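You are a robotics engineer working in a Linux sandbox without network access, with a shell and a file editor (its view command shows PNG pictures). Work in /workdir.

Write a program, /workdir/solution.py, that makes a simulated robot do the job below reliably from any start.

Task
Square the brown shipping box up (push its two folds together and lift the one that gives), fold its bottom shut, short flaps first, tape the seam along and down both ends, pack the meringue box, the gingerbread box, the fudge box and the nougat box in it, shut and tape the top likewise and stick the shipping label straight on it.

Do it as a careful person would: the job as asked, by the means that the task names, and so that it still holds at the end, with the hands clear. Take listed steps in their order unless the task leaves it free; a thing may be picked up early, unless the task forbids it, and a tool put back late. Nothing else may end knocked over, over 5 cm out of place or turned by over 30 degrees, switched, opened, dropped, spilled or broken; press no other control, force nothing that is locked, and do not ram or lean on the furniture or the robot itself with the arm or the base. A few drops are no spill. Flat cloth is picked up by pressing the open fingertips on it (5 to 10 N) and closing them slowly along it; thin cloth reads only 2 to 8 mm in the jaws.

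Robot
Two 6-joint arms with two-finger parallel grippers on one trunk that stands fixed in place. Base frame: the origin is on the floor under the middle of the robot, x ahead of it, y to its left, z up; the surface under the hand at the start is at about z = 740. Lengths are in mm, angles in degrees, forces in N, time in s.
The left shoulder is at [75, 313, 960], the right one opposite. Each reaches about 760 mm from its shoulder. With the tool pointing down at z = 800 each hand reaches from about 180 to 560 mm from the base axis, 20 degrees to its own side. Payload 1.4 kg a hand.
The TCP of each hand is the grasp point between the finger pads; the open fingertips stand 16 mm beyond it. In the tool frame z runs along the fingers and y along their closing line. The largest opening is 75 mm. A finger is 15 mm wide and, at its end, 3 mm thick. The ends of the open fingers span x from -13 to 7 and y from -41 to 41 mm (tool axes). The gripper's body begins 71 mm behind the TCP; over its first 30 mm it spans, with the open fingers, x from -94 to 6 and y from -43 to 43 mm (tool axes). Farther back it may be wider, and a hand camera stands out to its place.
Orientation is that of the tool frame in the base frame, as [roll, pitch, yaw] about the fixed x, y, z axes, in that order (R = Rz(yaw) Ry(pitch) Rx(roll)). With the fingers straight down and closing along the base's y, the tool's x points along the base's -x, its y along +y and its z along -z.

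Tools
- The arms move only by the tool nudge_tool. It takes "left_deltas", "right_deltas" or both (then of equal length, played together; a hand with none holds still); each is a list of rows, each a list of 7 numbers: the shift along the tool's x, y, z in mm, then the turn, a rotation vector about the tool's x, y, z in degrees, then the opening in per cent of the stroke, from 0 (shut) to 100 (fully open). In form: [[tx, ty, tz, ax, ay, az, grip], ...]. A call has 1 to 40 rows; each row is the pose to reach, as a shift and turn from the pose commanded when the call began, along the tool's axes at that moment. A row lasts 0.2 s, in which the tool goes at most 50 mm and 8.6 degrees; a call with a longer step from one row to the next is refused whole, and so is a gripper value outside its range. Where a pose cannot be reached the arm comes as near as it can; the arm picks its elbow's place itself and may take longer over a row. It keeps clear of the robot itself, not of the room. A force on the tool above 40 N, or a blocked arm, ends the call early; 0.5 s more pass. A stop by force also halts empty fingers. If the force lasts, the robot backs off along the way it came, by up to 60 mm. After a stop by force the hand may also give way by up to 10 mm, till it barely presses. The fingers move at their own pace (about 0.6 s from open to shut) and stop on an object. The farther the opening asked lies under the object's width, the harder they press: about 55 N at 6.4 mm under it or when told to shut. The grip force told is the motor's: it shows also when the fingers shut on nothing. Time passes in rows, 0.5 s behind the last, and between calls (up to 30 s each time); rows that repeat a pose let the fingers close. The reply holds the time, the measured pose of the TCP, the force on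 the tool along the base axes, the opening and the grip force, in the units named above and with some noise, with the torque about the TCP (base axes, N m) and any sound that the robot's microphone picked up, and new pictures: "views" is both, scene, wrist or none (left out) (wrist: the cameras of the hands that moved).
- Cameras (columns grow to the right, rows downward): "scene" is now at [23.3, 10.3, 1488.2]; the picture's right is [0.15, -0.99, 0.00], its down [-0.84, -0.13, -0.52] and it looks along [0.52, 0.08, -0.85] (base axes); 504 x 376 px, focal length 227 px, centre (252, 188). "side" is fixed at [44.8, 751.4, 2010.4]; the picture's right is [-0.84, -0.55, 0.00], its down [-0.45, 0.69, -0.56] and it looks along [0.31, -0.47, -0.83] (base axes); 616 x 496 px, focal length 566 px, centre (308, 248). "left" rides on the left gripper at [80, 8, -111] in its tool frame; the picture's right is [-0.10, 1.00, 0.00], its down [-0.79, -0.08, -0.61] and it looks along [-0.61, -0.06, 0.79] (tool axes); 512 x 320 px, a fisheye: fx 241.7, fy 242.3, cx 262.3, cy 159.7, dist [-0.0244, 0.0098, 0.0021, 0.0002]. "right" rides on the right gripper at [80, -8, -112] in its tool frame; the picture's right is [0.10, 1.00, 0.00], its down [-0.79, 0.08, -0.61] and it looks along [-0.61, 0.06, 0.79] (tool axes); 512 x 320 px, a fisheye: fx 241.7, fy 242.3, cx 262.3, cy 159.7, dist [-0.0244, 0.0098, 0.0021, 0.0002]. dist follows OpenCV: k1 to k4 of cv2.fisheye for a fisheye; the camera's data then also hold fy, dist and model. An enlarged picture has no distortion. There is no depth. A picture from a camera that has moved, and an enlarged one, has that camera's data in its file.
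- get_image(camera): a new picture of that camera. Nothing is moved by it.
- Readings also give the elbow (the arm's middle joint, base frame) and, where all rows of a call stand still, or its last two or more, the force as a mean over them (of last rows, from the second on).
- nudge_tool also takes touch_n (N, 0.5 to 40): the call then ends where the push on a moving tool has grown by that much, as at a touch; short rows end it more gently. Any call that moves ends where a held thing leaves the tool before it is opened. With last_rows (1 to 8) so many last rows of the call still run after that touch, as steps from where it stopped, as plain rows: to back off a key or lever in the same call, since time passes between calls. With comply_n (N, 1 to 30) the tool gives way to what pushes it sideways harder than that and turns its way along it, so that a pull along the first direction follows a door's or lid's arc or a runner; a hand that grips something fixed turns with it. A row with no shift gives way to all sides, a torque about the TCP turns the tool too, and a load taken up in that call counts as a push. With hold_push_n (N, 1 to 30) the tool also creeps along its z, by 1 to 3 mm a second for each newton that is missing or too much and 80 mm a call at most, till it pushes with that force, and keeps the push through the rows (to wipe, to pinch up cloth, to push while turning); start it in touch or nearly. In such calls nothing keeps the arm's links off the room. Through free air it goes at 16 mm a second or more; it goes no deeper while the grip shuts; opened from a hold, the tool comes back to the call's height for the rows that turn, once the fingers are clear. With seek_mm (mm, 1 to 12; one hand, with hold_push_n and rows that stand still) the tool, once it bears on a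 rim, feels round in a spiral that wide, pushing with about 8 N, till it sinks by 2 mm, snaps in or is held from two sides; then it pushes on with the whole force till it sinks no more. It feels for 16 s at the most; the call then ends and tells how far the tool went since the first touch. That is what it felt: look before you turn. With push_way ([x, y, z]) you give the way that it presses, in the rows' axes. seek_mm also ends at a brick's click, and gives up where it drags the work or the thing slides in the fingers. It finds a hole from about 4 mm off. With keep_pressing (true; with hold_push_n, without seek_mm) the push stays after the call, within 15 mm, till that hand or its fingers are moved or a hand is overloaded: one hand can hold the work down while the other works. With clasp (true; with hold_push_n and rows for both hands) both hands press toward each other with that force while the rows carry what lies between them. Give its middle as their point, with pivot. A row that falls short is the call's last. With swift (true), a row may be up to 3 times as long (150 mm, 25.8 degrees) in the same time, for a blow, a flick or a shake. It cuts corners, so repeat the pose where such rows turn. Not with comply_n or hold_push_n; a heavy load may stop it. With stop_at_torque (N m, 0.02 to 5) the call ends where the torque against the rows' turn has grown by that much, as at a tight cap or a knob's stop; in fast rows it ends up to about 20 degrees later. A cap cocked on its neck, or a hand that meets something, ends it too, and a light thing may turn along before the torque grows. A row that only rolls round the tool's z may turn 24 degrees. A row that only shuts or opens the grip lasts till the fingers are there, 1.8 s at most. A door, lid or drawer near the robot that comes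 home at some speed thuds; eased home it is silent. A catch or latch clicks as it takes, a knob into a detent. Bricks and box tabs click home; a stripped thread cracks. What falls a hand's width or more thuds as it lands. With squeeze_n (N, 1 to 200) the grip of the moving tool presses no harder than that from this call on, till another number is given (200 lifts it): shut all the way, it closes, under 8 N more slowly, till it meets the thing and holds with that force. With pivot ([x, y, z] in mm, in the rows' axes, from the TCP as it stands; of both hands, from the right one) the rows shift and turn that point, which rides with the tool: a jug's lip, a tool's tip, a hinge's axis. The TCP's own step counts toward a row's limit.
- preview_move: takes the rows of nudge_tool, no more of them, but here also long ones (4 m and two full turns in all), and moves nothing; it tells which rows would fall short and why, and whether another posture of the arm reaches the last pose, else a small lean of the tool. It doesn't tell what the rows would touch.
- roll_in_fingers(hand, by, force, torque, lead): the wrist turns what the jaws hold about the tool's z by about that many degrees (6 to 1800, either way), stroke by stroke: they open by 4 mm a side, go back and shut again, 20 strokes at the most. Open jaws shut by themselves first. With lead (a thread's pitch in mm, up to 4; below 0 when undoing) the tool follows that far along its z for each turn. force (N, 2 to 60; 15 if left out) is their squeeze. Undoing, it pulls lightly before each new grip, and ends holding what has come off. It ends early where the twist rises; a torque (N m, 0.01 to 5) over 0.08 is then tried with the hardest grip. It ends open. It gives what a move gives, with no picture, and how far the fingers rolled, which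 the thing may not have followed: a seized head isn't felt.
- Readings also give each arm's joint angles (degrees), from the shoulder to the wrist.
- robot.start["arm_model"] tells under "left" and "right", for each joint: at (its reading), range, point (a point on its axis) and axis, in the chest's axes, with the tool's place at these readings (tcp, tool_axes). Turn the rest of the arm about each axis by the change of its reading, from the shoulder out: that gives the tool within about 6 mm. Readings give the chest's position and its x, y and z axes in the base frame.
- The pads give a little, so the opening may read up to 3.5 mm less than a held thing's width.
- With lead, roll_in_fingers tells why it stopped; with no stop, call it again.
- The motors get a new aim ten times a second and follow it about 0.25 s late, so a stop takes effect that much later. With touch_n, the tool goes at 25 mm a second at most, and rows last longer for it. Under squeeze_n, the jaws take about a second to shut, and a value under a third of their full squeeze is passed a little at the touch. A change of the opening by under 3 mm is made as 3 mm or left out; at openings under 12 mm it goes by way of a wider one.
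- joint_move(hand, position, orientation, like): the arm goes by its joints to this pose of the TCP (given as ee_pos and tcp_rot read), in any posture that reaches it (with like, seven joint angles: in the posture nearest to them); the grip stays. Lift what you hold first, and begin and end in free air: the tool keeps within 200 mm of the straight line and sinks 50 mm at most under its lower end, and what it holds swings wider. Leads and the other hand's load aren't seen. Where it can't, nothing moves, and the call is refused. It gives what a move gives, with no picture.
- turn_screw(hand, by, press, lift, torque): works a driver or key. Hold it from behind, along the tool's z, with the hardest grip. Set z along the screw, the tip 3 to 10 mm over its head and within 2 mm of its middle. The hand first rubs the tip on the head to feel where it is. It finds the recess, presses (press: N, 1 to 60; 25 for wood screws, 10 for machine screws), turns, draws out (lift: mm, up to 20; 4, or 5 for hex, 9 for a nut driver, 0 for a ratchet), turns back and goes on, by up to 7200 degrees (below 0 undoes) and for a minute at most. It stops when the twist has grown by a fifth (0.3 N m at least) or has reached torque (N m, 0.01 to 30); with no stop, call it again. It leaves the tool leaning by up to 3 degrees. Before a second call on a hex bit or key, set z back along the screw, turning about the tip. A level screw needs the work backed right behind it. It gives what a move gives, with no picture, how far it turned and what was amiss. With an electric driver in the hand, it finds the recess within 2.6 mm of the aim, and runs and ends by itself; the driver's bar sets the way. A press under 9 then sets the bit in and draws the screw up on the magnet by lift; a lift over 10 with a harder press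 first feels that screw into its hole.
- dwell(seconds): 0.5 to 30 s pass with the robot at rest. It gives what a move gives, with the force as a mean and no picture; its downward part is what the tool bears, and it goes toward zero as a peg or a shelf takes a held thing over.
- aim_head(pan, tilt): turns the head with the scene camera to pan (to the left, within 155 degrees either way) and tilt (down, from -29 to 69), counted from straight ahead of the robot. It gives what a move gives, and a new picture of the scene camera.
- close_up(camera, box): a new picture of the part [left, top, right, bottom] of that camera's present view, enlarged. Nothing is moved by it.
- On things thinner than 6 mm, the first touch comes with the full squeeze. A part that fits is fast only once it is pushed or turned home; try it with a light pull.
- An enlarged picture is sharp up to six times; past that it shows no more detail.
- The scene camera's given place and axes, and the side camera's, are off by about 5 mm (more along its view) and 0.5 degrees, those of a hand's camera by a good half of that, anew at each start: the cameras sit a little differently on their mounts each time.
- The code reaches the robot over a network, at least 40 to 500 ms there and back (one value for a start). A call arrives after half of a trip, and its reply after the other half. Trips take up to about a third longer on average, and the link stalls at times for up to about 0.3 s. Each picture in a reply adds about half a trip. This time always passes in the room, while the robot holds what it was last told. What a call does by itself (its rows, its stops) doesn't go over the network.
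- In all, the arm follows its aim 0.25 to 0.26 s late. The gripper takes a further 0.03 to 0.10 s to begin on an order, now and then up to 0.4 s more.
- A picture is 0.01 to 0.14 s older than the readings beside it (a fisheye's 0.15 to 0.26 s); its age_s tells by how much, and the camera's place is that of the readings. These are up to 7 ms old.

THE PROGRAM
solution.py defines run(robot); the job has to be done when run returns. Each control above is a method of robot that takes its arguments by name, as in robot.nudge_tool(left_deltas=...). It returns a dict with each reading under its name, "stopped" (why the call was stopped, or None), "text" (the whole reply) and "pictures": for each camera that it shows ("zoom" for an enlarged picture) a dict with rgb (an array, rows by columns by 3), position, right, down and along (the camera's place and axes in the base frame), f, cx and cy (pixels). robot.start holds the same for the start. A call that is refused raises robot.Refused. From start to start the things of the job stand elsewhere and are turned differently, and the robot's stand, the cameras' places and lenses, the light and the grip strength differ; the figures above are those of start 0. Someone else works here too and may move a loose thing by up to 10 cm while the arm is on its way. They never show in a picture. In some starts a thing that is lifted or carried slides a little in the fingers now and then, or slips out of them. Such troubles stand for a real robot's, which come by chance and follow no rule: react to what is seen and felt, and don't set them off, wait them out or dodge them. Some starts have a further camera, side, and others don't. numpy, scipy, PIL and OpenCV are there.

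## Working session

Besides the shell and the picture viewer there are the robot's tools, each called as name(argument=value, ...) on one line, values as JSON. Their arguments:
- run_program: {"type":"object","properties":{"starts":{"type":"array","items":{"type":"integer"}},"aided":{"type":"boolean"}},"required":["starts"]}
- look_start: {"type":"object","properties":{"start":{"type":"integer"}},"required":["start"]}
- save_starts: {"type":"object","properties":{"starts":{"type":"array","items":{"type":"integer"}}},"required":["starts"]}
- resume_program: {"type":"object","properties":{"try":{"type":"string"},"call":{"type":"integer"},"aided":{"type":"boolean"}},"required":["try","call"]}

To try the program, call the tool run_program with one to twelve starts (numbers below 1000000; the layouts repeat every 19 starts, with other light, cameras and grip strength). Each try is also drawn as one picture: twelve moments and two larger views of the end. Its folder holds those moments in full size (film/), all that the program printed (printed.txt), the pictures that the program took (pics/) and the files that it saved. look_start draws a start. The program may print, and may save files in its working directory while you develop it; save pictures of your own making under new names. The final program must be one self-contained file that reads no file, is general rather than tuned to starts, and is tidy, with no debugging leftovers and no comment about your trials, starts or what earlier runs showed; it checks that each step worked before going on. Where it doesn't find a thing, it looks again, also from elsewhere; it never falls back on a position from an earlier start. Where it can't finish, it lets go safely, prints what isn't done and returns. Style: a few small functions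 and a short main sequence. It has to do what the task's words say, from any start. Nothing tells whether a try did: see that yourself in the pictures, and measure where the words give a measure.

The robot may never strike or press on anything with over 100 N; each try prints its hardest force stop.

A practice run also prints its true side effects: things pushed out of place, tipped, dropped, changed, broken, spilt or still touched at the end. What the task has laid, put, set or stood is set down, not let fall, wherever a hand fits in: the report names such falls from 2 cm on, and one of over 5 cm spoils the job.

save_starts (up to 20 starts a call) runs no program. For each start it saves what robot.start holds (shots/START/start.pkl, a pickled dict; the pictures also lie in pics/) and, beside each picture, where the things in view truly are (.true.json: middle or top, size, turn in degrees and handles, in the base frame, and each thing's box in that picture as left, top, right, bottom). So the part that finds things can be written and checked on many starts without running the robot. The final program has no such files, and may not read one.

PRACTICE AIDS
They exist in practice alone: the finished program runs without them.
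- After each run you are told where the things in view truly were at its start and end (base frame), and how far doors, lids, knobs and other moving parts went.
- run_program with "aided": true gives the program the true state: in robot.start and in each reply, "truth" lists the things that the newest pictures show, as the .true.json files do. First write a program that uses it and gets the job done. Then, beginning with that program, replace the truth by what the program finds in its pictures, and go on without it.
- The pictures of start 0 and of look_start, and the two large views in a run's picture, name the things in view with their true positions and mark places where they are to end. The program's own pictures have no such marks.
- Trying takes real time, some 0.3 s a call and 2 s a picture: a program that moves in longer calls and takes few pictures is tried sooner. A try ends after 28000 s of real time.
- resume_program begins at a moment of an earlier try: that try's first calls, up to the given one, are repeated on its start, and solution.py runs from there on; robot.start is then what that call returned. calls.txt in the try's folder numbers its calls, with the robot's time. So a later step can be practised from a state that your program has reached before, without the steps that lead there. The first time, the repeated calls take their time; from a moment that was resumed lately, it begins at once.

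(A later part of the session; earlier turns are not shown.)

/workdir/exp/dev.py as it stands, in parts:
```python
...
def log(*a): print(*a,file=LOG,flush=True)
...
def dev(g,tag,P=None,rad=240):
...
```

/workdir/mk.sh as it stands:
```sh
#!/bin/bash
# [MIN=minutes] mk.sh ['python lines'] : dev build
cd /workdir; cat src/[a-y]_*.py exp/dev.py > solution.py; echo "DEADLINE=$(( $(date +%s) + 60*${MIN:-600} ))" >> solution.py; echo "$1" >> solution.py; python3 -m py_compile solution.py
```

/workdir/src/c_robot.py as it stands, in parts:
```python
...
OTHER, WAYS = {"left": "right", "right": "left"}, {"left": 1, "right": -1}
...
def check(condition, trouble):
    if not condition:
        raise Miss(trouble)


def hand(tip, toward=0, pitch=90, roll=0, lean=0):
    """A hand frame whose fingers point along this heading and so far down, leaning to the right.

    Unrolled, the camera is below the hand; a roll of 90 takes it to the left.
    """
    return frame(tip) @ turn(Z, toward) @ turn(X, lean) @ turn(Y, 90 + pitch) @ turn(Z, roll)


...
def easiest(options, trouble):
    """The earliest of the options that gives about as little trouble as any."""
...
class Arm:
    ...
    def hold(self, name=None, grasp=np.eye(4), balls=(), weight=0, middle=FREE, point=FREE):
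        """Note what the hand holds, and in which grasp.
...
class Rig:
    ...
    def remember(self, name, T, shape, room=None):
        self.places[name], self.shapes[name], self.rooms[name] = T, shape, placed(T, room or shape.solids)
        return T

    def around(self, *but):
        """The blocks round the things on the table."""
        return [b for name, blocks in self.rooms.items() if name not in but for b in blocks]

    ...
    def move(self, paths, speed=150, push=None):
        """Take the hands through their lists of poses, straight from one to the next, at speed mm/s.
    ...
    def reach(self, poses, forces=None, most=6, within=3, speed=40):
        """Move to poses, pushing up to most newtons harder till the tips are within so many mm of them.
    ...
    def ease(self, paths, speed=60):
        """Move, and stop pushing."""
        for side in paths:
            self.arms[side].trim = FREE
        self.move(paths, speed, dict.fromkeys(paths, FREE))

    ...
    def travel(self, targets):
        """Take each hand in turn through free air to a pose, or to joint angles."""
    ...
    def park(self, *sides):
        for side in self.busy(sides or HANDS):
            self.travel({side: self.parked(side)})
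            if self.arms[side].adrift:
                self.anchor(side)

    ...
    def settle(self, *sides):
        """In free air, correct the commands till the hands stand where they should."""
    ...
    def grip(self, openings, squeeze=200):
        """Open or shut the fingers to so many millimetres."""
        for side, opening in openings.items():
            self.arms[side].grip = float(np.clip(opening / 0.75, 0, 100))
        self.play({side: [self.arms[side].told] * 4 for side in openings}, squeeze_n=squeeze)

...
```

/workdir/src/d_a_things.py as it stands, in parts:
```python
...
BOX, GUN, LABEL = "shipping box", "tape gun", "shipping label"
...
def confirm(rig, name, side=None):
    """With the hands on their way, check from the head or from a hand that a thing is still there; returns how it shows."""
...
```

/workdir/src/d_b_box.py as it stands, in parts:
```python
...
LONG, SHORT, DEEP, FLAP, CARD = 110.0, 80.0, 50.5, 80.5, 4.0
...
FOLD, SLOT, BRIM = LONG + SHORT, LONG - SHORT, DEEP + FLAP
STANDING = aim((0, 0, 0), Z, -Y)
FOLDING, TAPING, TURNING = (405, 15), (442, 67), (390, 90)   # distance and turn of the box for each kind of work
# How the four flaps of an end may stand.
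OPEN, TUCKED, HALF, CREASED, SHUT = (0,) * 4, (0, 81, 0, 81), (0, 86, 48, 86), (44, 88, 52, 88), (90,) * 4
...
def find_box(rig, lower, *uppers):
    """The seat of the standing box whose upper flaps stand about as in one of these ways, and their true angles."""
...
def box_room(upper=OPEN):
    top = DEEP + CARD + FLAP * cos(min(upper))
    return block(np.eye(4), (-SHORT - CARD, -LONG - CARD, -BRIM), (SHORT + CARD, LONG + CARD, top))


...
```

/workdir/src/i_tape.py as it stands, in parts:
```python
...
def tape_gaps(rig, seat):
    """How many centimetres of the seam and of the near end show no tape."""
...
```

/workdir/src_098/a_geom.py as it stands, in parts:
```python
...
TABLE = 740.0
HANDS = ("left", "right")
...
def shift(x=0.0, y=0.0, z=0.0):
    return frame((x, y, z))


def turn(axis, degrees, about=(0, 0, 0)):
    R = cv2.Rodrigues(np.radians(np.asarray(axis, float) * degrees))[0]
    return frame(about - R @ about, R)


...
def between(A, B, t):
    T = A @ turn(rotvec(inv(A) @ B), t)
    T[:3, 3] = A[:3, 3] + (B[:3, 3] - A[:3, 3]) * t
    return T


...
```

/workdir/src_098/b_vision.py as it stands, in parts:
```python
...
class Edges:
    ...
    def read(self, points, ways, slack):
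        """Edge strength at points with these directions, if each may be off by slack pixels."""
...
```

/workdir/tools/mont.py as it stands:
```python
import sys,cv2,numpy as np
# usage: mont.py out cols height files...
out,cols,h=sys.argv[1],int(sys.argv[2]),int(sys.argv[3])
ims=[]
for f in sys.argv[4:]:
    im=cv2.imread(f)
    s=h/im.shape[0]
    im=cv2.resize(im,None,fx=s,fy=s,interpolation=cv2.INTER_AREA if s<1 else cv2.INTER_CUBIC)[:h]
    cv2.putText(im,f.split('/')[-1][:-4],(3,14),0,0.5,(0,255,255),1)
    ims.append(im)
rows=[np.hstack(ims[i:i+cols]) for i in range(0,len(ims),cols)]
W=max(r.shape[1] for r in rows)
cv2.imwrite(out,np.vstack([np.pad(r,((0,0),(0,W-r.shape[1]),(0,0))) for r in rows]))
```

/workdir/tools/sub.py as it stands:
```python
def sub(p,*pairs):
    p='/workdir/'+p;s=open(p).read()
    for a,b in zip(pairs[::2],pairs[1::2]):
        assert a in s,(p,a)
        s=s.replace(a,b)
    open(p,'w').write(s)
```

```bash
cd /workdir && cat src/g_flaps.py src/e_square.py
```

```text
# ---------------------------------------------------------------- the flaps

# Pinches of a long flap: its wall, how far left of its middle, and how steep.
FAR, NEAR, UPRIGHT, HOIST = (2, 84, 22), (0, 84, 22), (0, 25, 62), (2, 25, 62)


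def pinching(seat, pinch, angle=0, out=0, above=0):
    """The left hand on a long flap that is folded by this angle."""
    wall, along, pitch = pinch
    return seat @ STANDING @ flap_frame(wall, angle) @ hand(((wall - 1) * (along + out), 0, 52 + above), 90 * wall, pitch)


def shut_on_flap(rig):
    rig.grip({"left": 0})
    dev(rig, "pinch %.1f" % rig.opening("left"))
    check(1.2 < rig.opening("left") < 7, "the fingers missed the flap")


def take_flap(rig, seat, pinch, angle):
    rig.grip({"left": 36})
    rig.travel({"left": pinching(seat, pinch, angle, 15, 55)})
    rig.settle("left")
    rig.move({"left": pinching(seat, pinch, angle)}, 50)
    rig.settle("left")
    shut_on_flap(rig)


def bend(rig, seat, pinch, first):
    """Roll a pinched long flap in as far as the arm allows, and wait for its crease to set; returns that angle."""
    angle = next((a for a in range(78, 54, -4) if rig.arms["left"].strain(pinching(seat, pinch, a)) < 9), 54)
    rig.move({"left": [pinching(seat, pinch, a) for a in np.linspace(first, angle, 6)]}, 60, {"left": -5 * Z})
    rig.reach({"left": pinching(seat, pinch, angle)}, {"left": -8 * Z}, most=3)
    rig.rest(6)
    dev(rig, "bent! %d" % angle)
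    return angle


def leave_flap(rig, seat, pinch, angle):
    rig.ease({"left": pinching(seat, pinch, angle)})
    rig.grip({"left": 26})
    clear = shift(z=12 + 0.6 * angle) @ pinching(seat, pinch, angle / 2, 22 + 30 * (pinch == HOIST), 30)
    rig.move({"left": [pinching(seat, pinch, angle, 20, 24), clear]}, 100)


def drag(rig, seat, spot, pinch, angle):
    """Drag the box to a spot by its pinched flap, and let go."""
    rig.ease({"left": [shift(z=8) @ pinching(between(seat, spot, t), pinch, angle) for t in np.linspace(0, 1, 5)]}, 50)
    rig.reach({"left": pinching(spot, pinch, angle)}, most=4)
    dev(rig, "moved!")
    leave_flap(rig, spot, pinch, angle)
    rig.remember(BOX, spot, rig.shapes[BOX], [box_room()])
    rig.park()


def stand_up(rig):
    """Tip the squared box up by its upper long flap, and stand it on its other end."""
    def tipped(angle):
        upper_wall = shift(0, SHORT - 2 * SHORT * cos(skew), 2 * SHORT * sin(skew) + CARD)
        return bench @ turn(Y, angle, BRIM * X) @ upper_wall @ shift(z=-SHORT) @ turn(Y, -90)

    def forked(angle, above=0):
        return frame(pinching(tipped(angle), HOIST, 0, 0, above)[:3, 3], pinching(tipped(30), HOIST)[:3, :3])

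    def hanging(t):
        seat, angle = between(tipped(30), spot, t), 30 + 60 * t
        seat[2, 3] = TABLE + (SHORT + CARD) * cos(angle) + BRIM * sin(angle) + 18
        return seat

    skew, bench, _ = search(rig, {0: standing(OPEN, OPEN), **{skew: lying(skew) for skew in (90, 84, 96)}})
    if skew:
        rig.remember(BOX, bench, lying(skew))
        spot = station(rig, *FOLDING, BRIM)
        rig.grip({"left": 50})
        rig.travel({"left": shift(z=50) @ forked(0, 65)})
        confirm(rig, BOX)
        rig.move({"left": forked(0, 55)}, 100)
        rig.settle("left")
        rig.move({"left": [forked(angle) for angle in (0, 10, 20, 30)]}, 60)
        rig.settle("left")
        dev(rig, "tipped")
        shut_on_flap(rig)
        rig.move({"left": [pinching(hanging(t), HOIST) for t in np.linspace(0, 1, 7)]}, 70, {"left": 1.5 * Z})
        dev(rig, "hangs!")
        drag(rig, spot, spot, HOIST, 0)
    find_box(rig, OPEN, OPEN)


def bring_box(rig, place, lower, *uppers):
    """Find the box, and drag it to a station unless it is there; returns its seat and its flaps' angles."""
    for _ in range(3):
        seat, upper = find_box(rig, lower, *uppers)
        spot, angle = station(rig, *place, seat[2, 3] - TABLE), upper[0]
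        if angle > 75 or (np.abs((spot - seat)[:2, 3]) < (18, 28)).all() and apart(seat, spot)[1] < 7:
            return seat, upper
        pinch = NEAR if angle > 25 else UPRIGHT
        take_flap(rig, seat, pinch, angle)
        drag(rig, seat, spot, pinch, angle)
    raise Miss("the box can't be brought to its place")


def fold_short(rig, lower):
    """Fold both short flaps together, so that their pushes cancel, and hold them far in till the creases set."""
    def hands(angle, gap=0):
        return {side: seat @ hand(at(STANDING @ flap_frame(wall, angle), (0, -CARD - gap, 58)) - 8 * X, 0, pitch, lean=lean)
                for side, wall, pitch, lean in (("left", 3, 67, -26), ("right", 1, 60, 26))}

    seat, upper = bring_box(rig, FOLDING, lower, OPEN, TUCKED, *LOPSIDED)
    first = max(min(upper[1::2]), 0)
    rig.grip(dict.fromkeys(HANDS, 0))
    rig.travel({side: shift(z=55) @ T for side, T in hands(first, 18).items()})
    confirm(rig, BOX)
    rig.move(hands(first, 18), 100)
    rig.settle(*HANDS)
    rig.move(hands(first), 40)
    angles = [first] + [a for a in (10, 20, 30, 45, 60, 75, 90, 105, 120, 132, 136) if a > first]
    for before, angle in zip(angles, angles[1:]):
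        swivels = {side: turn(way * seat[:3, 0], angle - before) for side, way in WAYS.items()}
        rig.move(hands(angle), 40, {side: at(swivels[side], rig.arms[side].firmer(9)) for side in HANDS})
        if angle in (30, 90, 120): dev(rig, "f%d" % angle)
    rig.rest(15)
    dev(rig, "held!")
    rig.ease(hands(96), 40)
    rig.move({side: frame(way * 60 * seat[:3, 1] + 130 * Z) @ rig.goal(side) for side, way in WAYS.items()})
    rig.park()
    check(min(find_box(rig, lower, OPEN, TUCKED, *LOPSIDED)[1][1::2]) > 68, "the short flaps don't stay in")


def crease_far(rig, seat, angle):
    """Crease the far long flap, while the right hand keeps the short flaps from jamming it."""
    holder = seat @ hand((-22, 0, DEEP - 4), 0, 60)
    rig.travel({"right": shift(z=25) @ holder @ shift(z=-100)})
    confirm(rig, BOX)
    rig.move({"right": shift(z=10) @ holder @ shift(z=-40)})
    rig.settle("right")
    rig.reach({"right": holder})
    take_flap(rig, seat, FAR, angle)
    angle = bend(rig, seat, FAR, angle)
    rig.ease({"right": shift(z=45) @ holder @ shift(z=-60)}, 120)
    rig.move({"left": pinching(seat, FAR, 0.6 * angle)}, 40, {"left": FREE})
    leave_flap(rig, seat, FAR, 0.6 * angle)
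    rig.park()


def crease_near(rig, seat, upper):
    """Crease the near long flap, while the right hand keeps the far one flat; then drag the box to where it is taped."""
    def presser(angle, gap=0, way=None):
        along, toward, pitch = way or pressing
        return seat @ hand(at(STANDING @ flap_frame(2, angle), (along, -CARD - gap, 62)), toward, pitch)

    ways = [(along, toward, pitch) for along in (-10, -25) for toward in (0, 12) for pitch in (63, 59)]
    pressing = easiest(ways, lambda way: rig.arms["right"].strain(shift(z=25) @ presser(upper[2], 0, way)))
    take_flap(rig, seat, NEAR, upper[0])
    rig.travel({"right": shift(z=25) @ presser(upper[2])})
    rig.settle("right")
    rig.move({"right": presser(upper[2])}, 40)
    for angle in np.linspace(upper[2], 90, 6):
        inward = min((90 - angle) / 2, 20)
        rig.reach({"right": presser(angle)}, {"right": -8 * (cos(inward) * Z + sin(inward) * seat[:3, 0])}, most=3, within=6)
        dev(rig, "press %d" % angle)
    rig.reach({"right": presser(90)}, {"right": -11 * Z})
    dev(rig, "flat!")
    if apart(rig.pose("right"), presser(90))[0] > 22:
        log("presser off")
    angle = bend(rig, seat, NEAR, upper[0])
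    rig.move({"right": presser(90)}, 40, {"right": -5 * Z})
    rig.ease({"right": [presser(70), presser(52, 5), presser(52, 5) @ shift(z=-80)]})
    dev(rig, "rightoff")
    rig.rest(2)
    drag(rig, seat, station(rig, *TAPING, seat[2, 3] - TABLE), NEAR, 0.6 * angle)


def fold_long(rig, lower):
    seat, upper = bring_box(rig, FOLDING, lower, TUCKED, HALF, CREASED)
    rig.grip({"right": 75})
    if upper[2] < 28:
        crease_far(rig, seat, upper[2])
        seat, upper = bring_box(rig, FOLDING, lower, TUCKED, HALF)
        check(upper[2] > 28, "the far long flap doesn't stay in")
    crease_near(rig, seat, upper)
    check(min(find_box(rig, lower, HALF, CREASED)[1]) > 28, "the near long flap doesn't stay in")

# ---------------------------------------------------------------- squaring up

SKEWS = (3, 90, 20, 50, 84, 96, 72, 61, 40, 30, 11)
LEDGE = 60.0     # where along the near edge the lower long flap is pinned


def pin(bench, out, z, roll, lean):
    """The left hand's shut tips, nearly upright, with their flush side so far from the upper short flap's near edge."""
    return bench @ hand((CARD - BRIM - 5.5 - out, LEDGE, z), 0, 76 - 0.3 * (155 - roll), roll, -lean)


def fork(bench, skew, along, pitch, lean):
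    """The right hand with the right fold between its open fingers."""
    fold = np.array([along, -SLOT - 2 * SHORT * cos(skew), 2 * SHORT * sin(skew) + 2 * CARD])
    behind = np.interp(skew, (3, 90, 120, 150), (2, 3, 11, 24))
    return bench @ hand(fold - (0, behind, 14), pitch=pitch, lean=lean) @ shift(y=7.5 / sin(lean))


def pin_trouble(rig, bench, way):
    return rig.trouble("left", [pin(bench, 14, 5, *way), pin(bench, -20, 12, *way)], rig.around(BOX), 0)


def fork_trouble(rig, bench, stages, way=(-15, 80, 20)):
    forks = [fork(bench @ shift(y=y), skew, *way) for y, skew in stages]
    return rig.trouble("right", forks, rig.around(BOX), 15 / sin(way[2]))


def forking(rig, bench, stages, alongs):
    """Where along the fold and how steeply the right hand best forks it; the fingers are set for that."""
    ways = [(along, pitch, lean) for lean in (24, 16) for pitch in (85, 78, 70, 92, 62, 54) for along in alongs]
    way = easiest(ways, lambda way: fork_trouble(rig, bench, stages, way))
    rig.grip({"left": 0, "right": 15 / sin(way[2])})
    return way


def slide_flat(rig, bench, spot):
    """Press on the flat box with both hands, and slide it to a spot."""
    def pressers(T, z=0, way=None):
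        along, pitch = way or pressing
        return {side: T @ hand((along, 90 * sign, 12.5 + z), 0, pitch, lean=-12 * sign) for side, sign in WAYS.items()}

    pressing = easiest([(along, pitch) for along in (0, 35, -35, 70, 105) for pitch in (75, 84, 66)], lambda way: max(
        rig.trouble(side, [T], rig.around(BOX), 0) for P in (bench, spot) for z in (0, 80) for side, T in pressers(P, z, way).items()))
    rig.grip(dict.fromkeys(HANDS, 0))
    rig.travel(pressers(bench, 80))
    rig.move(pressers(bench, 15))
    confirm(rig, BOX)
    heights = rig.touch(pressers(bench))
    starts, ends = ({side: shift(z=heights[side]) @ T for side, T in pressers(P).items()} for P in (bench, spot))
    rig.move(starts, 30, dict.fromkeys(HANDS, -7 * Z))
    for side in HANDS:
        rig.arms[side].trim = 2.8 * unit((ends[side] - starts[side])[:3, 3])
    rig.reach(ends, dict.fromkeys(HANDS, -7 * Z), within=5)
    dev(rig, "slid!")
    rig.ease({side: [rig.pose(side), shift(z=80) @ rig.pose(side)] for side in HANDS})
    rig.remember(BOX, spot, lying(3))
    rig.park()


def make_room(rig, bench):
    """Get the flat box to where both hands can get at it, unless it lies so; returns its bench frame."""
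    def gap(spot, *but):
        return clearance(carried(spot, rim), [(T, half + 200 * Z) for T, half in rig.around(BOX, *but)])

    def crowding(spot, *but):
        gaps = [min(gap(between(bench, spot, t), *but), 12) for t in (0, 0.3, 0.6, 1)]
        return gaps[0] - min(gaps)

    def trouble(spot):
        forks = min(fork_trouble(rig, spot, [(-14, 2), (-142, 138)], (along, 78, 24)) for along in (-30, 25))
        stop = min(rig.trouble("left", [spot @ hand((along, FOLD + 24, 0), 0, 78)], rig.around(BOX), 0) for along in (-15, -38))
        pins = min(pin_trouble(rig, spot, (roll, 0)) for roll in (155, 145))
        log("terms", *map(round, (pins, forks, stop, crowding(spot, *SWEETS), crowding(spot)))) if spot is shown_spot else None
        too_far = max(carried(spot, rim)[:, 0].max() - max(carried(bench, rim)[:, 0].max(), 590), 0)
        return 1.5 * pins + forks + stop + too_far + 1.5 * crowding(spot, *SWEETS) + 0.3 * crowding(spot)

    shown_spot = None
    rim = np.pad(dotted(oblong(BRIM, FOLD), 20)[0], ((0, 0), (0, 1)))
    spots = [shift(x, bench[1, 3] + y, TABLE) @ turn(Z, yaw) for x in range(425, 490, 15)
             for y in range(-60, 61, 12) for yaw in (-16, -8, 0, 8)]
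    spot = easiest(sorted(spots, key=lambda spot: np.dot(apart(spot, shift(455, bench[1, 3] / 2, TABLE)), (1, 3))), trouble)
    shown_spot = spot
    for bearable in (5, 10, 16):
        log("room", spot[:2, 3], heading(spot[:3, 0]), round(trouble(bench)), round(trouble(spot)))
        if trouble(bench) < trouble(spot) + bearable and abs(heading(bench[:3, 0])) < 22:
            break
        slide_flat(rig, bench, spot)
        bench, _ = find_lying(rig, (3,))
        for name in SWEETS:
            if gap(bench, *set(SHAPES) - {name}) < 5:
                find(rig, name)
    return bench


def pin_ledge(rig, bench, way, top):
    """From the top of the flat box, bring the left tips round onto the lower flap where it juts out."""
    def note(tag):
        log(tag, at(inv(bench), rig.pose("left")[:3, 3]) - (CARD - BRIM - 5.5, LEDGE, top))

    rig.ease({"left": [pin(bench, -18, top + 9, *way), pin(bench, 12, top + 9, *way), pin(bench, 12, top - 7, *way)]}, 40)
    rig.settle("left")
    note("outside")
    for out in (3, -8):
        rig.move({"left": pin(bench, out, top - 7, *way)}, 25)
        rig.settle("left")
        note("at")
    rig.touch({"left": pin(bench, -12, top - 8, *way)})
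    note("landed")
    rig.bear({"left": rig.pose("left")}, {"left": 2 * bench[:3, 0] - 19 * Z})
    note("bearing")


def prise(rig, bench):
    """Take the folds off their dead centre: hold the lower layer down, push the right fold in and lift it."""
    pinning = easiest([(roll, lean) for roll in (155, 150, 145, 140) for lean in (0, 8)], lambda way: pin_trouble(rig, bench, way))
    way, inward = forking(rig, bench, [(-10, 2), (0, 42)], (-30, 0, 25)), bench[:3, :3] @ (-1.5, 6, 0)
    landing = {"left": pin(bench, -20, 12.5, *pinning), "right": fork(bench @ shift(y=-10), 2, *way)}
    rig.travel({side: shift(z=100) @ T for side, T in landing.items()})
    rig.move({side: shift(z=22) @ T for side, T in landing.items()})
    confirm(rig, BOX)
    rig.settle(*HANDS)
    heights = rig.touch(landing)
    pin_ledge(rig, bench, pinning, 12.5 + heights["left"])
    level = shift(z=heights["right"]) @ bench
    dev(rig, "apart", "right")
    for down in (-0.5, 3):
        level = rig.bear({"right": fork(level, 2, *way)}, {"right": inward - down * Z})["right"] @ level
        dev(rig, "wedged", "right")
        check((inv(bench) @ level)[1, 3] < 17, "the box slides from under the left hand")
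    for skew, speed in ((7, 15), (15, 30), (25, 50), (34, 50), (42, 50)):
        rig.move({"right": fork(level, skew, *way)}, speed, {"right": inward})
        dev(rig, "up%d" % skew, "right")
    rig.rest(6)
    dev(rig, "held!")
    rig.move({"right": [fork(level, skew, *way) for skew in (32, 19)]}, 60, {"right": inward / 4})
    off = fork(level @ shift(y=-8), 16, *way)
    rig.ease({"left": [rig.goal("left"), shift(z=100) @ rig.goal("left") @ shift(z=-20)], "right": [off, shift(z=100) @ off]}, 80)
    rig.park()


def erect(rig, bench, first):
    """Push the folds together, lift the right one and take it past square, since the card springs back."""
    def slide(skew):
        return np.interp(skew, (max(first, 55), 100), (0, 2 * SHORT * (cos(first) - cos(85))))

    def stop(skew, way=None):
        along, pitch = way or stopping
        tip = (along, FOLD + 2 - slide(skew), np.interp(skew, (55, 70), (0, 22)))
        return levels["left"] @ hand(tip, pitch=pitch, lean=-np.interp(skew, (55, 85, 115), (0, 33, 53)))

    def lifter(skew):
        return fork(levels["right"] @ shift(y=-slide(skew)), skew, *way)

    left, levels = bench[:3, 1], dict.fromkeys(HANDS, bench)
    ways = [(along, pitch) for pitch in (85, 78, 70, 92, 62, 54) for along in (-15, 10, -38, 35)]
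    stopping = easiest(ways, lambda way: rig.trouble(
        "left", [frame(12 * left) @ stop(first, way), stop(55, way), stop(115, way)], rig.around(BOX), 0))
    way = forking(rig, bench, [(-9, first), (-slide(90), 90), (-slide(138), 138)], (-15, 10, -38, 35))
    beside = {"left": frame(12 * left) @ stop(first), "right": frame(-9 * left) @ lifter(first)}
    rig.travel({side: shift(z=100) @ T for side, T in beside.items()})
    rig.move({side: shift(z=22) @ T for side, T in beside.items()})
    confirm(rig, BOX)
    rig.settle(*HANDS)
    rig.move({"right": shift(z=-3) @ beside["right"]}, 40)
    if first < 55:
        levels["left"] = shift(z=rig.touch({"left": beside["left"]})["left"]) @ bench
        rig.move({"left": stop(first)}, 30)
    slips = rig.bear({"left": stop(first), "right": shift(z=-3) @ lifter(first)},
                     {"left": -4 * left - 5 * Z * (first < 55), "right": 4 * left})
    levels = {side: frame(left * (slips[side][:3, 3] @ left)) @ levels[side] for side in HANDS}
    dev(rig, "squeeze")
    for skew in (skew for skew in (12, 25, 40, 55, 70, 85, 100, 115) if skew > first + 4):
        ahead, down = np.interp(skew, (100, 115), (4, 3)), np.interp(skew, (12, 70, 100, 115), (0, 2, 4, 6))
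        rig.move({"left": stop(skew), "right": lifter(skew)}, 60,
                 {"left": -ahead * left - 5 * Z * (skew <= 55), "right": ahead * left - down * Z})
        dev(rig, "th%d" % skew)
        if skew == 55:
            check(find_lying(rig, (55, 45, 17))[1] > 17, "the folds don't give")
    rig.move({"right": lifter(115)}, push={"right": left - 7 * Z})
    rig.ease({"left": [stop(115) @ shift(z=-10), shift(z=20) @ stop(115) @ shift(z=-60)]}, 100)
    rig.remember(BOX, bench @ shift(y=-slide(115)), lying(115))
    rig.park("left")
    for skew, down in ((125, 5), (140, 3)):
        rig.move({"right": lifter(skew)}, 60, {"right": 0.5 * left - down * Z})
    rig.rest(22)
    dev(rig, "held!")
    rig.ease({"right": [lifter(125), lifter(110), lifter(95), frame(40 * Z - 40 * left) @ lifter(90)]})
    rig.remember(BOX, rig.places[BOX], lying(90))
    rig.park()


def square_up(rig):
    bench, skew = find_lying(rig, SKEWS)
    if skew < 10:
        prise(rig, make_room(rig, bench))
        bench, skew = find_lying(rig, (17, 3, 7, 12, 23, 30))
        check(skew > 5, "the folds stay flat")
    if skew < 80:
        erect(rig, bench, skew)
        check(find_lying(rig, SKEWS)[1] > 80, "the box doesn't stay square")
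```

```bash
cd /workdir && cat > src/f_clasp.py <<'EOF'

# ---------------------------------------------------------------- turning the box over

def clasping(seat, right, along, height, gap=0):
    """The hands with their tips on the long walls, so far along the seam from the middle and so high over the table.

    The pads only grip with the fingers nearly square to the wall; right is the right hand's heading and pitch.
    """
    T, slants = shift(z=TABLE + height - seat[2, 3]) @ seat @ turn(Z, -90) @ shift(along), {"left": (22, 63), "right": right}
    return {side: T @ turn(X, -90 * way) @ hand((0, 0, SHORT + CARD + 1 + gap), *slants[side], lean=7 * way)
            for side, way in WAYS.items()}


def carry(rig, seat, *hold):
    """Take the box along between the tips, which are kept in line."""
    rig.reach(clasping(seat, *hold), {side: -7.5 * way * seat[:3, 0] for side, way in WAYS.items()}, most=4, within=5)
    dev(rig, "carry %d" % hold[2])


def clasp(rig, *hold):
    rig.move(clasping(*hold, 14), 100)
    rig.move(clasping(*hold, 7), 60)
    rig.settle(*HANDS)
    carry(rig, *hold)


def unclasp(rig, seat, right, along, height):
    rig.move(clasping(seat, right, along, height - 5), 30)
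    dev(rig, "down!")
    rig.ease(clasping(seat, right, along, height - 2))
    rig.move(clasping(seat, right, along, height, 14), 80)


def upend(rig, seat, right):
    """Clasp the box low and off its middle, and lift it, so that it swings round; land it over its lowest edge."""
    clasp(rig, seat, right, -22, 96)
    for along, height in ((-25, 118), (-32, 142), (-42, 179), (-58, 179), (-43, 164), (17, 139), (17, 110)):
        carry(rig, seat, right, along, height)
    unclasp(rig, seat, right, 17, 91)
    rig.move(clasping(seat, right, 17, 160, 35), 100)


def turning_place(rig):
    """Where the box is best turned over, and how the right hand holds it there."""
    def trouble(place):
        holds = [clasping(*place, *hold) for hold in ((-22, 94, 0), (-22, 94, 14), (-58, 179, 0), (17, 86, 0), (17, 91, 14))]
        return sum(rig.trouble(side, [hold[side] for hold in holds], rig.around(BOX), 0) for side in HANDS)

    ways = ((400, 80, (30, 112)), (390, 90, (-22, 63)))
    return easiest([(shift(x, y, TABLE + BRIM) @ turn(Z, yaw), right)
                    for y in (-5, 15, -25, 35, -45) for x, yaw, right in ways], trouble)


def turn_over(rig):
    """Carry the box to where the hands have room, and turn it end over end onto its taped bottom."""
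    def bottom_up():
        return tape_gaps(rig, find_box(rig, OPEN, SHUT)[0]) < 12

    if bottom_up():
        seat, (spot, right) = rig.places[BOX], turning_place(rig)
        log("turning", spot[:2, 3], right)
        rig.grip(dict.fromkeys(HANDS, 0))
        rig.travel(clasping(seat, right, 0, 215, 35))
        confirm(rig, BOX)
        clasp(rig, seat, right, 0, 162)
        for part in (0, 0.5, 1):
            carry(rig, between(seat, spot, part), right, 0, 168)
        unclasp(rig, spot, right, 0, 162)
        rig.remember(BOX, spot, rig.shapes[BOX], [box_room()])
        spot = confirm(rig, BOX)
        upend(rig, spot, right)
        rig.park()
        check(not bottom_up(), "the box doesn't swing round")
    find_box(rig, SHUT, OPEN)
EOF
python3 - <<'EOF'
exec(open('/workdir/tools/sub.py').read())
sub('/workdir/src/d_b_box.py','FOLDING, TAPING, TURNING = (405, 15), (442, 67), (390, 90)   # distance','FOLDING, TAPING = (405, 15), (442, 67)                # distance')
EOF
./mk.sh 'RESUME=("098_start2",9);LAST=9;ALL={"turn_over"};TRIES=1
def turning_place(rig): return shift(390,25,TABLE+BRIM)@turn(Z,90),(-22,63)'; grep -n "def locate" -A32 src/b_vision.py
```

```text
95:def locate(edges, lines, guess, spread, blocks=(), others=()):
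96-    """The pose near guess at which a model's lines lie best on a picture's edges, and how well (0 to 1).
97-
98-    spread bounds the shifts along and turns about the model's axes; blocks are the model's own solids
99-    and others those of the room that may hide it.
100-    """
101-    points, ways = dotted(lines)
102-    seen = ~hidden(edges.picture, at(guess, points), placed(guess, blocks) + list(others))
103-    if seen.sum() < 10:
104-        return guess, 0.0
105-    points, ways = points[seen], ways[seen]
106-    lever = np.r_[1, 1, 1, np.full(3, np.radians(np.linalg.norm(points, axis=1).mean()))]
107-    random, best, reach = np.random.default_rng(0), np.zeros((1, 6)), np.array(spread, float)
108-    first = int(np.clip(8 * np.prod(1 + reach * lever / 5), 1500, 16000))
109-    for step, count in ((5, first), (3, min(first, 3000)), (1.5, 1500), (0.7, 800), (0.3, 600)):
110-        tries = best[random.integers(len(best), size=count)] + random.uniform(-1, 1, (count, 6)) * reach
111-        R = guess[:3, :3] @ Rotation.from_rotvec(tries[:, 3:], degrees=True).as_matrix()
112-        some = slice(None, None, 1 + len(points) * count // 2000000)
113-        fit = edges.read(points[some] @ R.transpose(0, 2, 1) + at(guess, tries[:, None, :3]),
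114-                         ways[some] @ R.transpose(0, 2, 1), int(step * scale(edges.picture, guess[:3, 3]))).mean(1)
115-        best, reach = tries[np.argsort(-fit)[:count // 100]], np.minimum(reach, 1.5 * step / lever)
116-    found = best.mean(0)
117-    return guess @ frame(found[:3]) @ turn(found[3:], 1), fit.max()
118-Traceback (most recent call last):
  File "<stdin>", line 2, in <module>
  File "<string>", line 2, in sub
FileNotFoundError: [Errno 2] No such file or directory: '/workdir//workdir/src/d_b_box.py'
```

resume_program(try="098_start2", call=549, aided=true)

```text
start 2: the program ran to its end; ended at 1308 s after 88 calls; force stops 0; side effects: none; picture: runs/110_start2/film.png
truly, at the start (base frame, mm): meringue box middle [299.0, 331.0, 761.0], turned 21.0 degrees; brown shipping box inside top [312.0, 129.0, 823.0], turned -83.0 degrees; gingerbread box middle [307.0, 452.0, 757.0], turned -174.0 degrees; fudge box middle [294.0, -393.0, 755.0], turned -6.0 degrees; nougat box middle [421.0, -422.0, 754.0], turned -126.0 degrees; shipping label middle [443.0, 361.0, 815.0], turned -109.0 degrees; label feeder middle [467.0, 353.0, 777.0], turned -109.0 degrees; brown shipping box left wall middle [352.0, 164.0, 748.0], turned to 2.0 degrees (shut 90.0, open 0.0); brown shipping box left top flap middle [439.0, 174.0, 748.0], turned to 0.0 degrees (shut 90.0, open 0.0); brown shipping box left bottom flap middle [266.0, 154.0, 748.0], turned to 0.0 degrees (shut 90.0, open 0.0); red tape gun middle [415.0, -233.0, 769.0], turned -13.0 degrees; short toadstool stem middle [348.0, -620.0, 777.0], turned -90.0 degrees; brown shipping box front top flap middle [447.0, 145.0, 742.0], turned to 0.0 degrees (shut 90.0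, open 0.0); brown shipping box front bottom flap middle [265.0, 124.0, 742.0], turned to 0.0 degrees (shut 90.0, open 0.0); chocolate fir middle [448.0, -620.0, 795.0], turned -90.0 degrees; tall toadstool stem middle [398.0, -670.0, 788.0], turned -90.0 degrees
truly, at the end (base frame, mm): brown shipping box middle [385.0, -53.0, 792.0], turned 177.0 degrees; meringue box middle [299.0, 331.0, 761.0], turned 21.0 degrees; brown shipping box inside top [389.0, 29.0, 748.0], turned 177.0 degrees; gingerbread box middle [307.0, 452.0, 757.0], turned -174.0 degrees; fudge box middle [294.0, -393.0, 755.0], turned -6.0 degrees; nougat box middle [421.0, -422.0, 754.0], turned -126.0 degrees; shipping label middle [443.0, 361.0, 815.0], turned -109.0 degrees; short toadstool stem middle [348.0, -620.0, 777.0], turned -90.0 degrees; chocolate fir middle [448.0, -620.0, 795.0], turned -90.0 degrees; tall toadstool stem middle [398.0, -670.0, 788.0], turned -90.0 degrees; label feeder middle [467.0, 353.0, 777.0], turned -109.0 degrees; chocolate fir middle [448.0, -670.0, 795.0], turned -90.0 degrees; short toadstool stem middle [348.0, -720.0, 777.0], turned -90.0 degrees; cake pillar middle [498.0, -620.0, 801.0], turned -90.0 degrees; cake pillar middle [498.0, -670.0, 801.0], turned -90.0 degrees; drying block middle [423.0, -695.0, 754.0], turned -90.0 degrees
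truly, parts that move: brown shipping box left wall turns from 90 (shut) to 0 (open) degrees: 2 at the start, 2 to 89 on the way, 89 at the end; brown shipping box left top flap turns from 90 (shut) to 0 (open) degrees: 0 at the start, 0 to 0 on the way, 0 at the end; brown shipping box left bottom flap turns from 90 (shut) to 0 (open) degrees: 0 at the start, 0 to 90 on the way, 89.7 at the end; brown shipping box front top flap turns from 90 (shut) to 0 (open) degrees: 0 at the start, 0 to 0.9 on the way, 0.6 at the end; brown shipping box front bottom flap turns from 90 (shut) to 0 (open) degrees: 0 at the start, 0 to 90.1 on the way, 89.8 at the end; brown shipping box back wall turns from 90 (shut) to 0 (open) degrees: 91 at the start, 91 to 91 on the way, 91 at the end; brown shipping box back bottom flap turns from 90 (shut) to 0 (open) degrees: 90.3 at the start, 89.6 to 90.3 on the way, 89.6 at the end; brown shipping box right bottom flap turns from 90 (shut) to 0 (open) degrees: 90 at the start, 89.7 to 90 on the way, 89.7 at the end
```

```bash
cd /workdir && python3 - <<'EOF'
exec(open('/workdir/tools/sub.py').read())
sub('src/d_b_box.py','FOLDING, TAPING, TURNING = (405, 15), (442, 67), (390, 90)   # distance','FOLDING, TAPING = (405, 15), (442, 67)                # distance')
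EOF
cut -c1-260 runs/110_start2/log.txt
```

```text
== 9 turn_over call 549 t=1153 21:36 cpu 0
search (90, 90, 90, 90) [441.4  -5.7 871. ] 66.8 0.46 0.9 (90, 90, 90, 90):1.46
flaps (90, 90, 90, 90) [441.3  -5.7 871. ] 66.8 0.46
tape [56. 57. 56. 54. 56. 56. 57. 54. 53. 55. 54. 54. 54. 54. 56. 54. 53. 53. 51. 51. 54. 24. 22. 24.]
turning [390.  25.] (-22, 63)
confirm shipping box [0.2 0.1] 0.48 [0.2 0.1] 0.48
   box [('', {'centre': [416.0, -80.0, 871.0], 'yaw': -23.0, 'tilt': 90}), ('inside', {'top': [447.0, -4.0, 916.0], 'yaw': -23.0})] mid [443.8  -7.9 904.2]
#567 carry 162 | bbf=90 bw=91 fbf=90 lbf=90 lw=89 rw=89 | in [447.0, -4.0, 916.0] -23.0 | tips [476.3  69.5 903.1] [411.4 -85.3 905.3] | F [ 8  7 -4] [ -5 -11   4]
   box [('', {'centre': [414.0, -80.0, 871.0], 'yaw': -22.0, 'tilt': 90}), ('inside', {'top': [445.0, -4.0, 916.0], 'yaw': -22.0})] mid [441.4  -7.3 905. ]
#569 carry 168 | bbf=90 bw=91 fbf=90 lbf=90 lw=89 rw=89 | in [445.0, -4.0, 916.0] -22.0 | tips [472.8  70.  903.9] [410.  -84.6 906.2] | F [ 2  6 -6] [-2 -9 -7]
   box [('', {'centre': [401.0, -65.0, 871.0], 'yaw': -12.0, 'tilt': 88}), ('inside', {'top': [418.0, 13.0, 920.0], 'yaw': -12.0})] mid [414.8  10.8 907.3]
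#574 carry 168 | bbf=90 bw=91 fbf=90 lbf=90 lw=89 rw=89 | in [418.0, 13.0, 920.0] -12.0 | tips [431.4  93.3 909.6] [398.2 -71.8 904.9] | F [ 7  8 -4] [-6 -5  0]
   box [('', {'centre': [390.0, -55.0, 876.0], 'yaw': -2.0, 'tilt': 90}), ('inside', {'top': [394.0, 27.0, 920.0], 'yaw': -2.0})] mid [390.6  25.6 908.2]
#579 carry 168 | bbf=90 bw=91 fbf=90 lbf=90 lw=89 rbf=90 rw=89 | in [394.0, 27.0, 920.0] -2.0 | tips [392.4 110.  906.7] [388.8 -58.8 909.7] | F [ 2  6 -6] [-1 -8  3]
   box [('', {'centre': [391.0, -54.0, 871.0], 'yaw': -3.0, 'tilt': 90}), ('inside', {'top': [395.0, 28.0, 916.0], 'yaw': -3.0})] mid [392.   26.8 903.6]
#581 down! | bbf=90 bw=91 fbf=90 lbf=90 lw=89 rbf=90 rw=89 | in [395.0, 28.0, 916.0] -3.0 | tips [396.1 111.  902. ] [387.9 -57.4 905.3] | F [-3  7  6] [ 0 -8  6]
confirm shipping box [ 1.7 -4.1] 0.52 [ 1.8 -4. ] 0.52
   box [('', {'centre': [394.0, -53.0, 871.0], 'yaw': -3.0, 'tilt': 90}), ('inside', {'top': [398.0, 28.0, 916.0], 'yaw': -3.0})] mid [371.8  27.4 836.1]
#593 carry 96 | bbf=90 bw=91 fbf=90 lbf=90 lw=89 rw=89 | in [398.0, 28.0, 916.0] -3.0 | tips [376.  111.7 836.1] [367.6 -56.9 836.2] | F [ 1 10  4] [ -1 -10   6]
   box [('', {'centre': [393.0, -55.0, 885.0], 'yaw': -4.0, 'tilt': 89}), ('inside', {'top': [404.0, 26.0, 931.0], 'yaw': -4.0})] mid [368.3  27.6 855.8]
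#598 carry 118 | bbf=90 bw=91 fbf=90 lbf=90 lw=89 rw=89 | in [404.0, 26.0, 931.0] -4.0 | tips [374.  112.  857.3] [362.6 -56.8 854.2] | F [ 2  6 -8] [ 2 -8 -7]
   box [('', {'centre': [395.0, -53.0, 908.0], 'yaw': -3.0, 'tilt': 91}), ('inside', {'top': [418.0, 29.0, 947.0], 'yaw': -3.0})] mid [363.5  28.5 884.1]
#602 carry 142 | bbf=90 bw=91 fbf=90 lbf=90 lw=89 rw=89 | in [418.0, 29.0, 947.0] -3.0 | tips [367.8 113.3 882.1] [359.2 -56.4 886. ] | F [ 4  4 -7] [ 3 -7 -3]
   box [('', {'centre': [362.0, -52.0, 884.0], 'yaw': 174.0, 'tilt': 89})] mid [351.7  28.9 917.9]
#607 carry 179 | bbf=90 bw=91 fbf=90 lbf=90 lw=89 rw=89 | in None None | tips [356.7 113.8 919.1] [346.7 -56.1 916.6] | F [ 4  7 -3] [ 4 -7 -6]
   box [('', {'centre': [348.0, -53.0, 891.0], 'yaw': -179.0, 'tilt': 92})] mid [336.7  29.7 921.2]
#612 carry 179 | bbf=90 bw=91 fbf=90 lbf=90 lw=89 rw=89 | in None None | tips [340.4 114.4 918.4] [333.  -55.1 924.1] | F [ 4  6 -4] [ 3 -9 -1]
   box [('', {'centre': [359.0, -51.0, 870.0], 'yaw': 173.0, 'tilt': 89})] mid [353.7  28.9 905.1]
#617 carry 164 | bbf=90 bw=91 fbf=90 lbf=90 lw=89 rw=89 | in None None | tips [360.9 113.2 906.8] [346.4 -55.4 903.4] | F [-2  9  4] [-4 -8  2]
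   box [('', {'centre': [413.0, -57.0, 854.0], 'yaw': -179.0, 'tilt': 93})] mid [415.   25.  885.4]
#622 carry 139 | bbf=90 bw=91 fbf=90 lbf=90 lw=89 rw=89 | in None None | tips [415.4 108.8 881.5] [414.6 -58.7 889.2] | F [-3  8  5] [ -2 -10   7]
   box [('', {'centre': [383.0, -53.0, 816.0], 'yaw': 174.0, 'tilt': 93})] mid [410.4  26.2 844.8]
#627 carry 110 | bbf=90 bw=91 fbf=90 lbf=90 lw=89 rbf=90 rw=89 | in None None | tips [418.4 109.7 844.2] [402.3 -57.3 845.4] | F [-2  8  0] [-4 -7  0]
   box [('', {'centre': [387.0, -56.0, 806.0], 'yaw': 178.0, 'tilt': 95})] mid [413.3  25.1 829.9]
#629 down! | bbf=90 bw=91 fbf=90 lbf=90 lw=89 rw=89 | in None None | tips [416.2 108.9 827.3] [410.4 -58.8 832.5] | F [-3  8  6] [-4 -7  5]
search (90, 90, 90, 90) [386.8  26.9 871. ] 86.7 0.39 0.76 (90, 90, 90, 90):1.39
flaps (90, 90, 90, 90) [387.2  27.  871. ] 86.7 0.39
tape [ 0. -3. -0.  1.  2.  3.  3.  3.  5.  3.  3.  4.  1.  2. -0.  2.  2. -1.  1.  1.  1. -0. -2.  2.]
search (0, 0, 0, 0) [384.3  28.3 792.5] 87.0 0.51 0.79 (0, 0, 0, 0):1.51
flaps (0, 0, 3, 0) [384.3  28.4 792.5] 87.0 0.52
```

```bash
cd /workdir && cat m.sh; ./m.sh 110 590 640
```

```text
#!/bin/bash
# m.sh RUN from to [cols height]: montage of dev shots between two call numbers
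cd /workdir; d=$(ls -d runs/$1* | head -1); python3 tools/mont.py view/a.png ${4:-5} ${5:-300} $(for f in $d/s/*.png; do n=$((10#$(basename $f .png))); [ $n -ge $2 -a $n -le $3 ] && echo $f; done)
```

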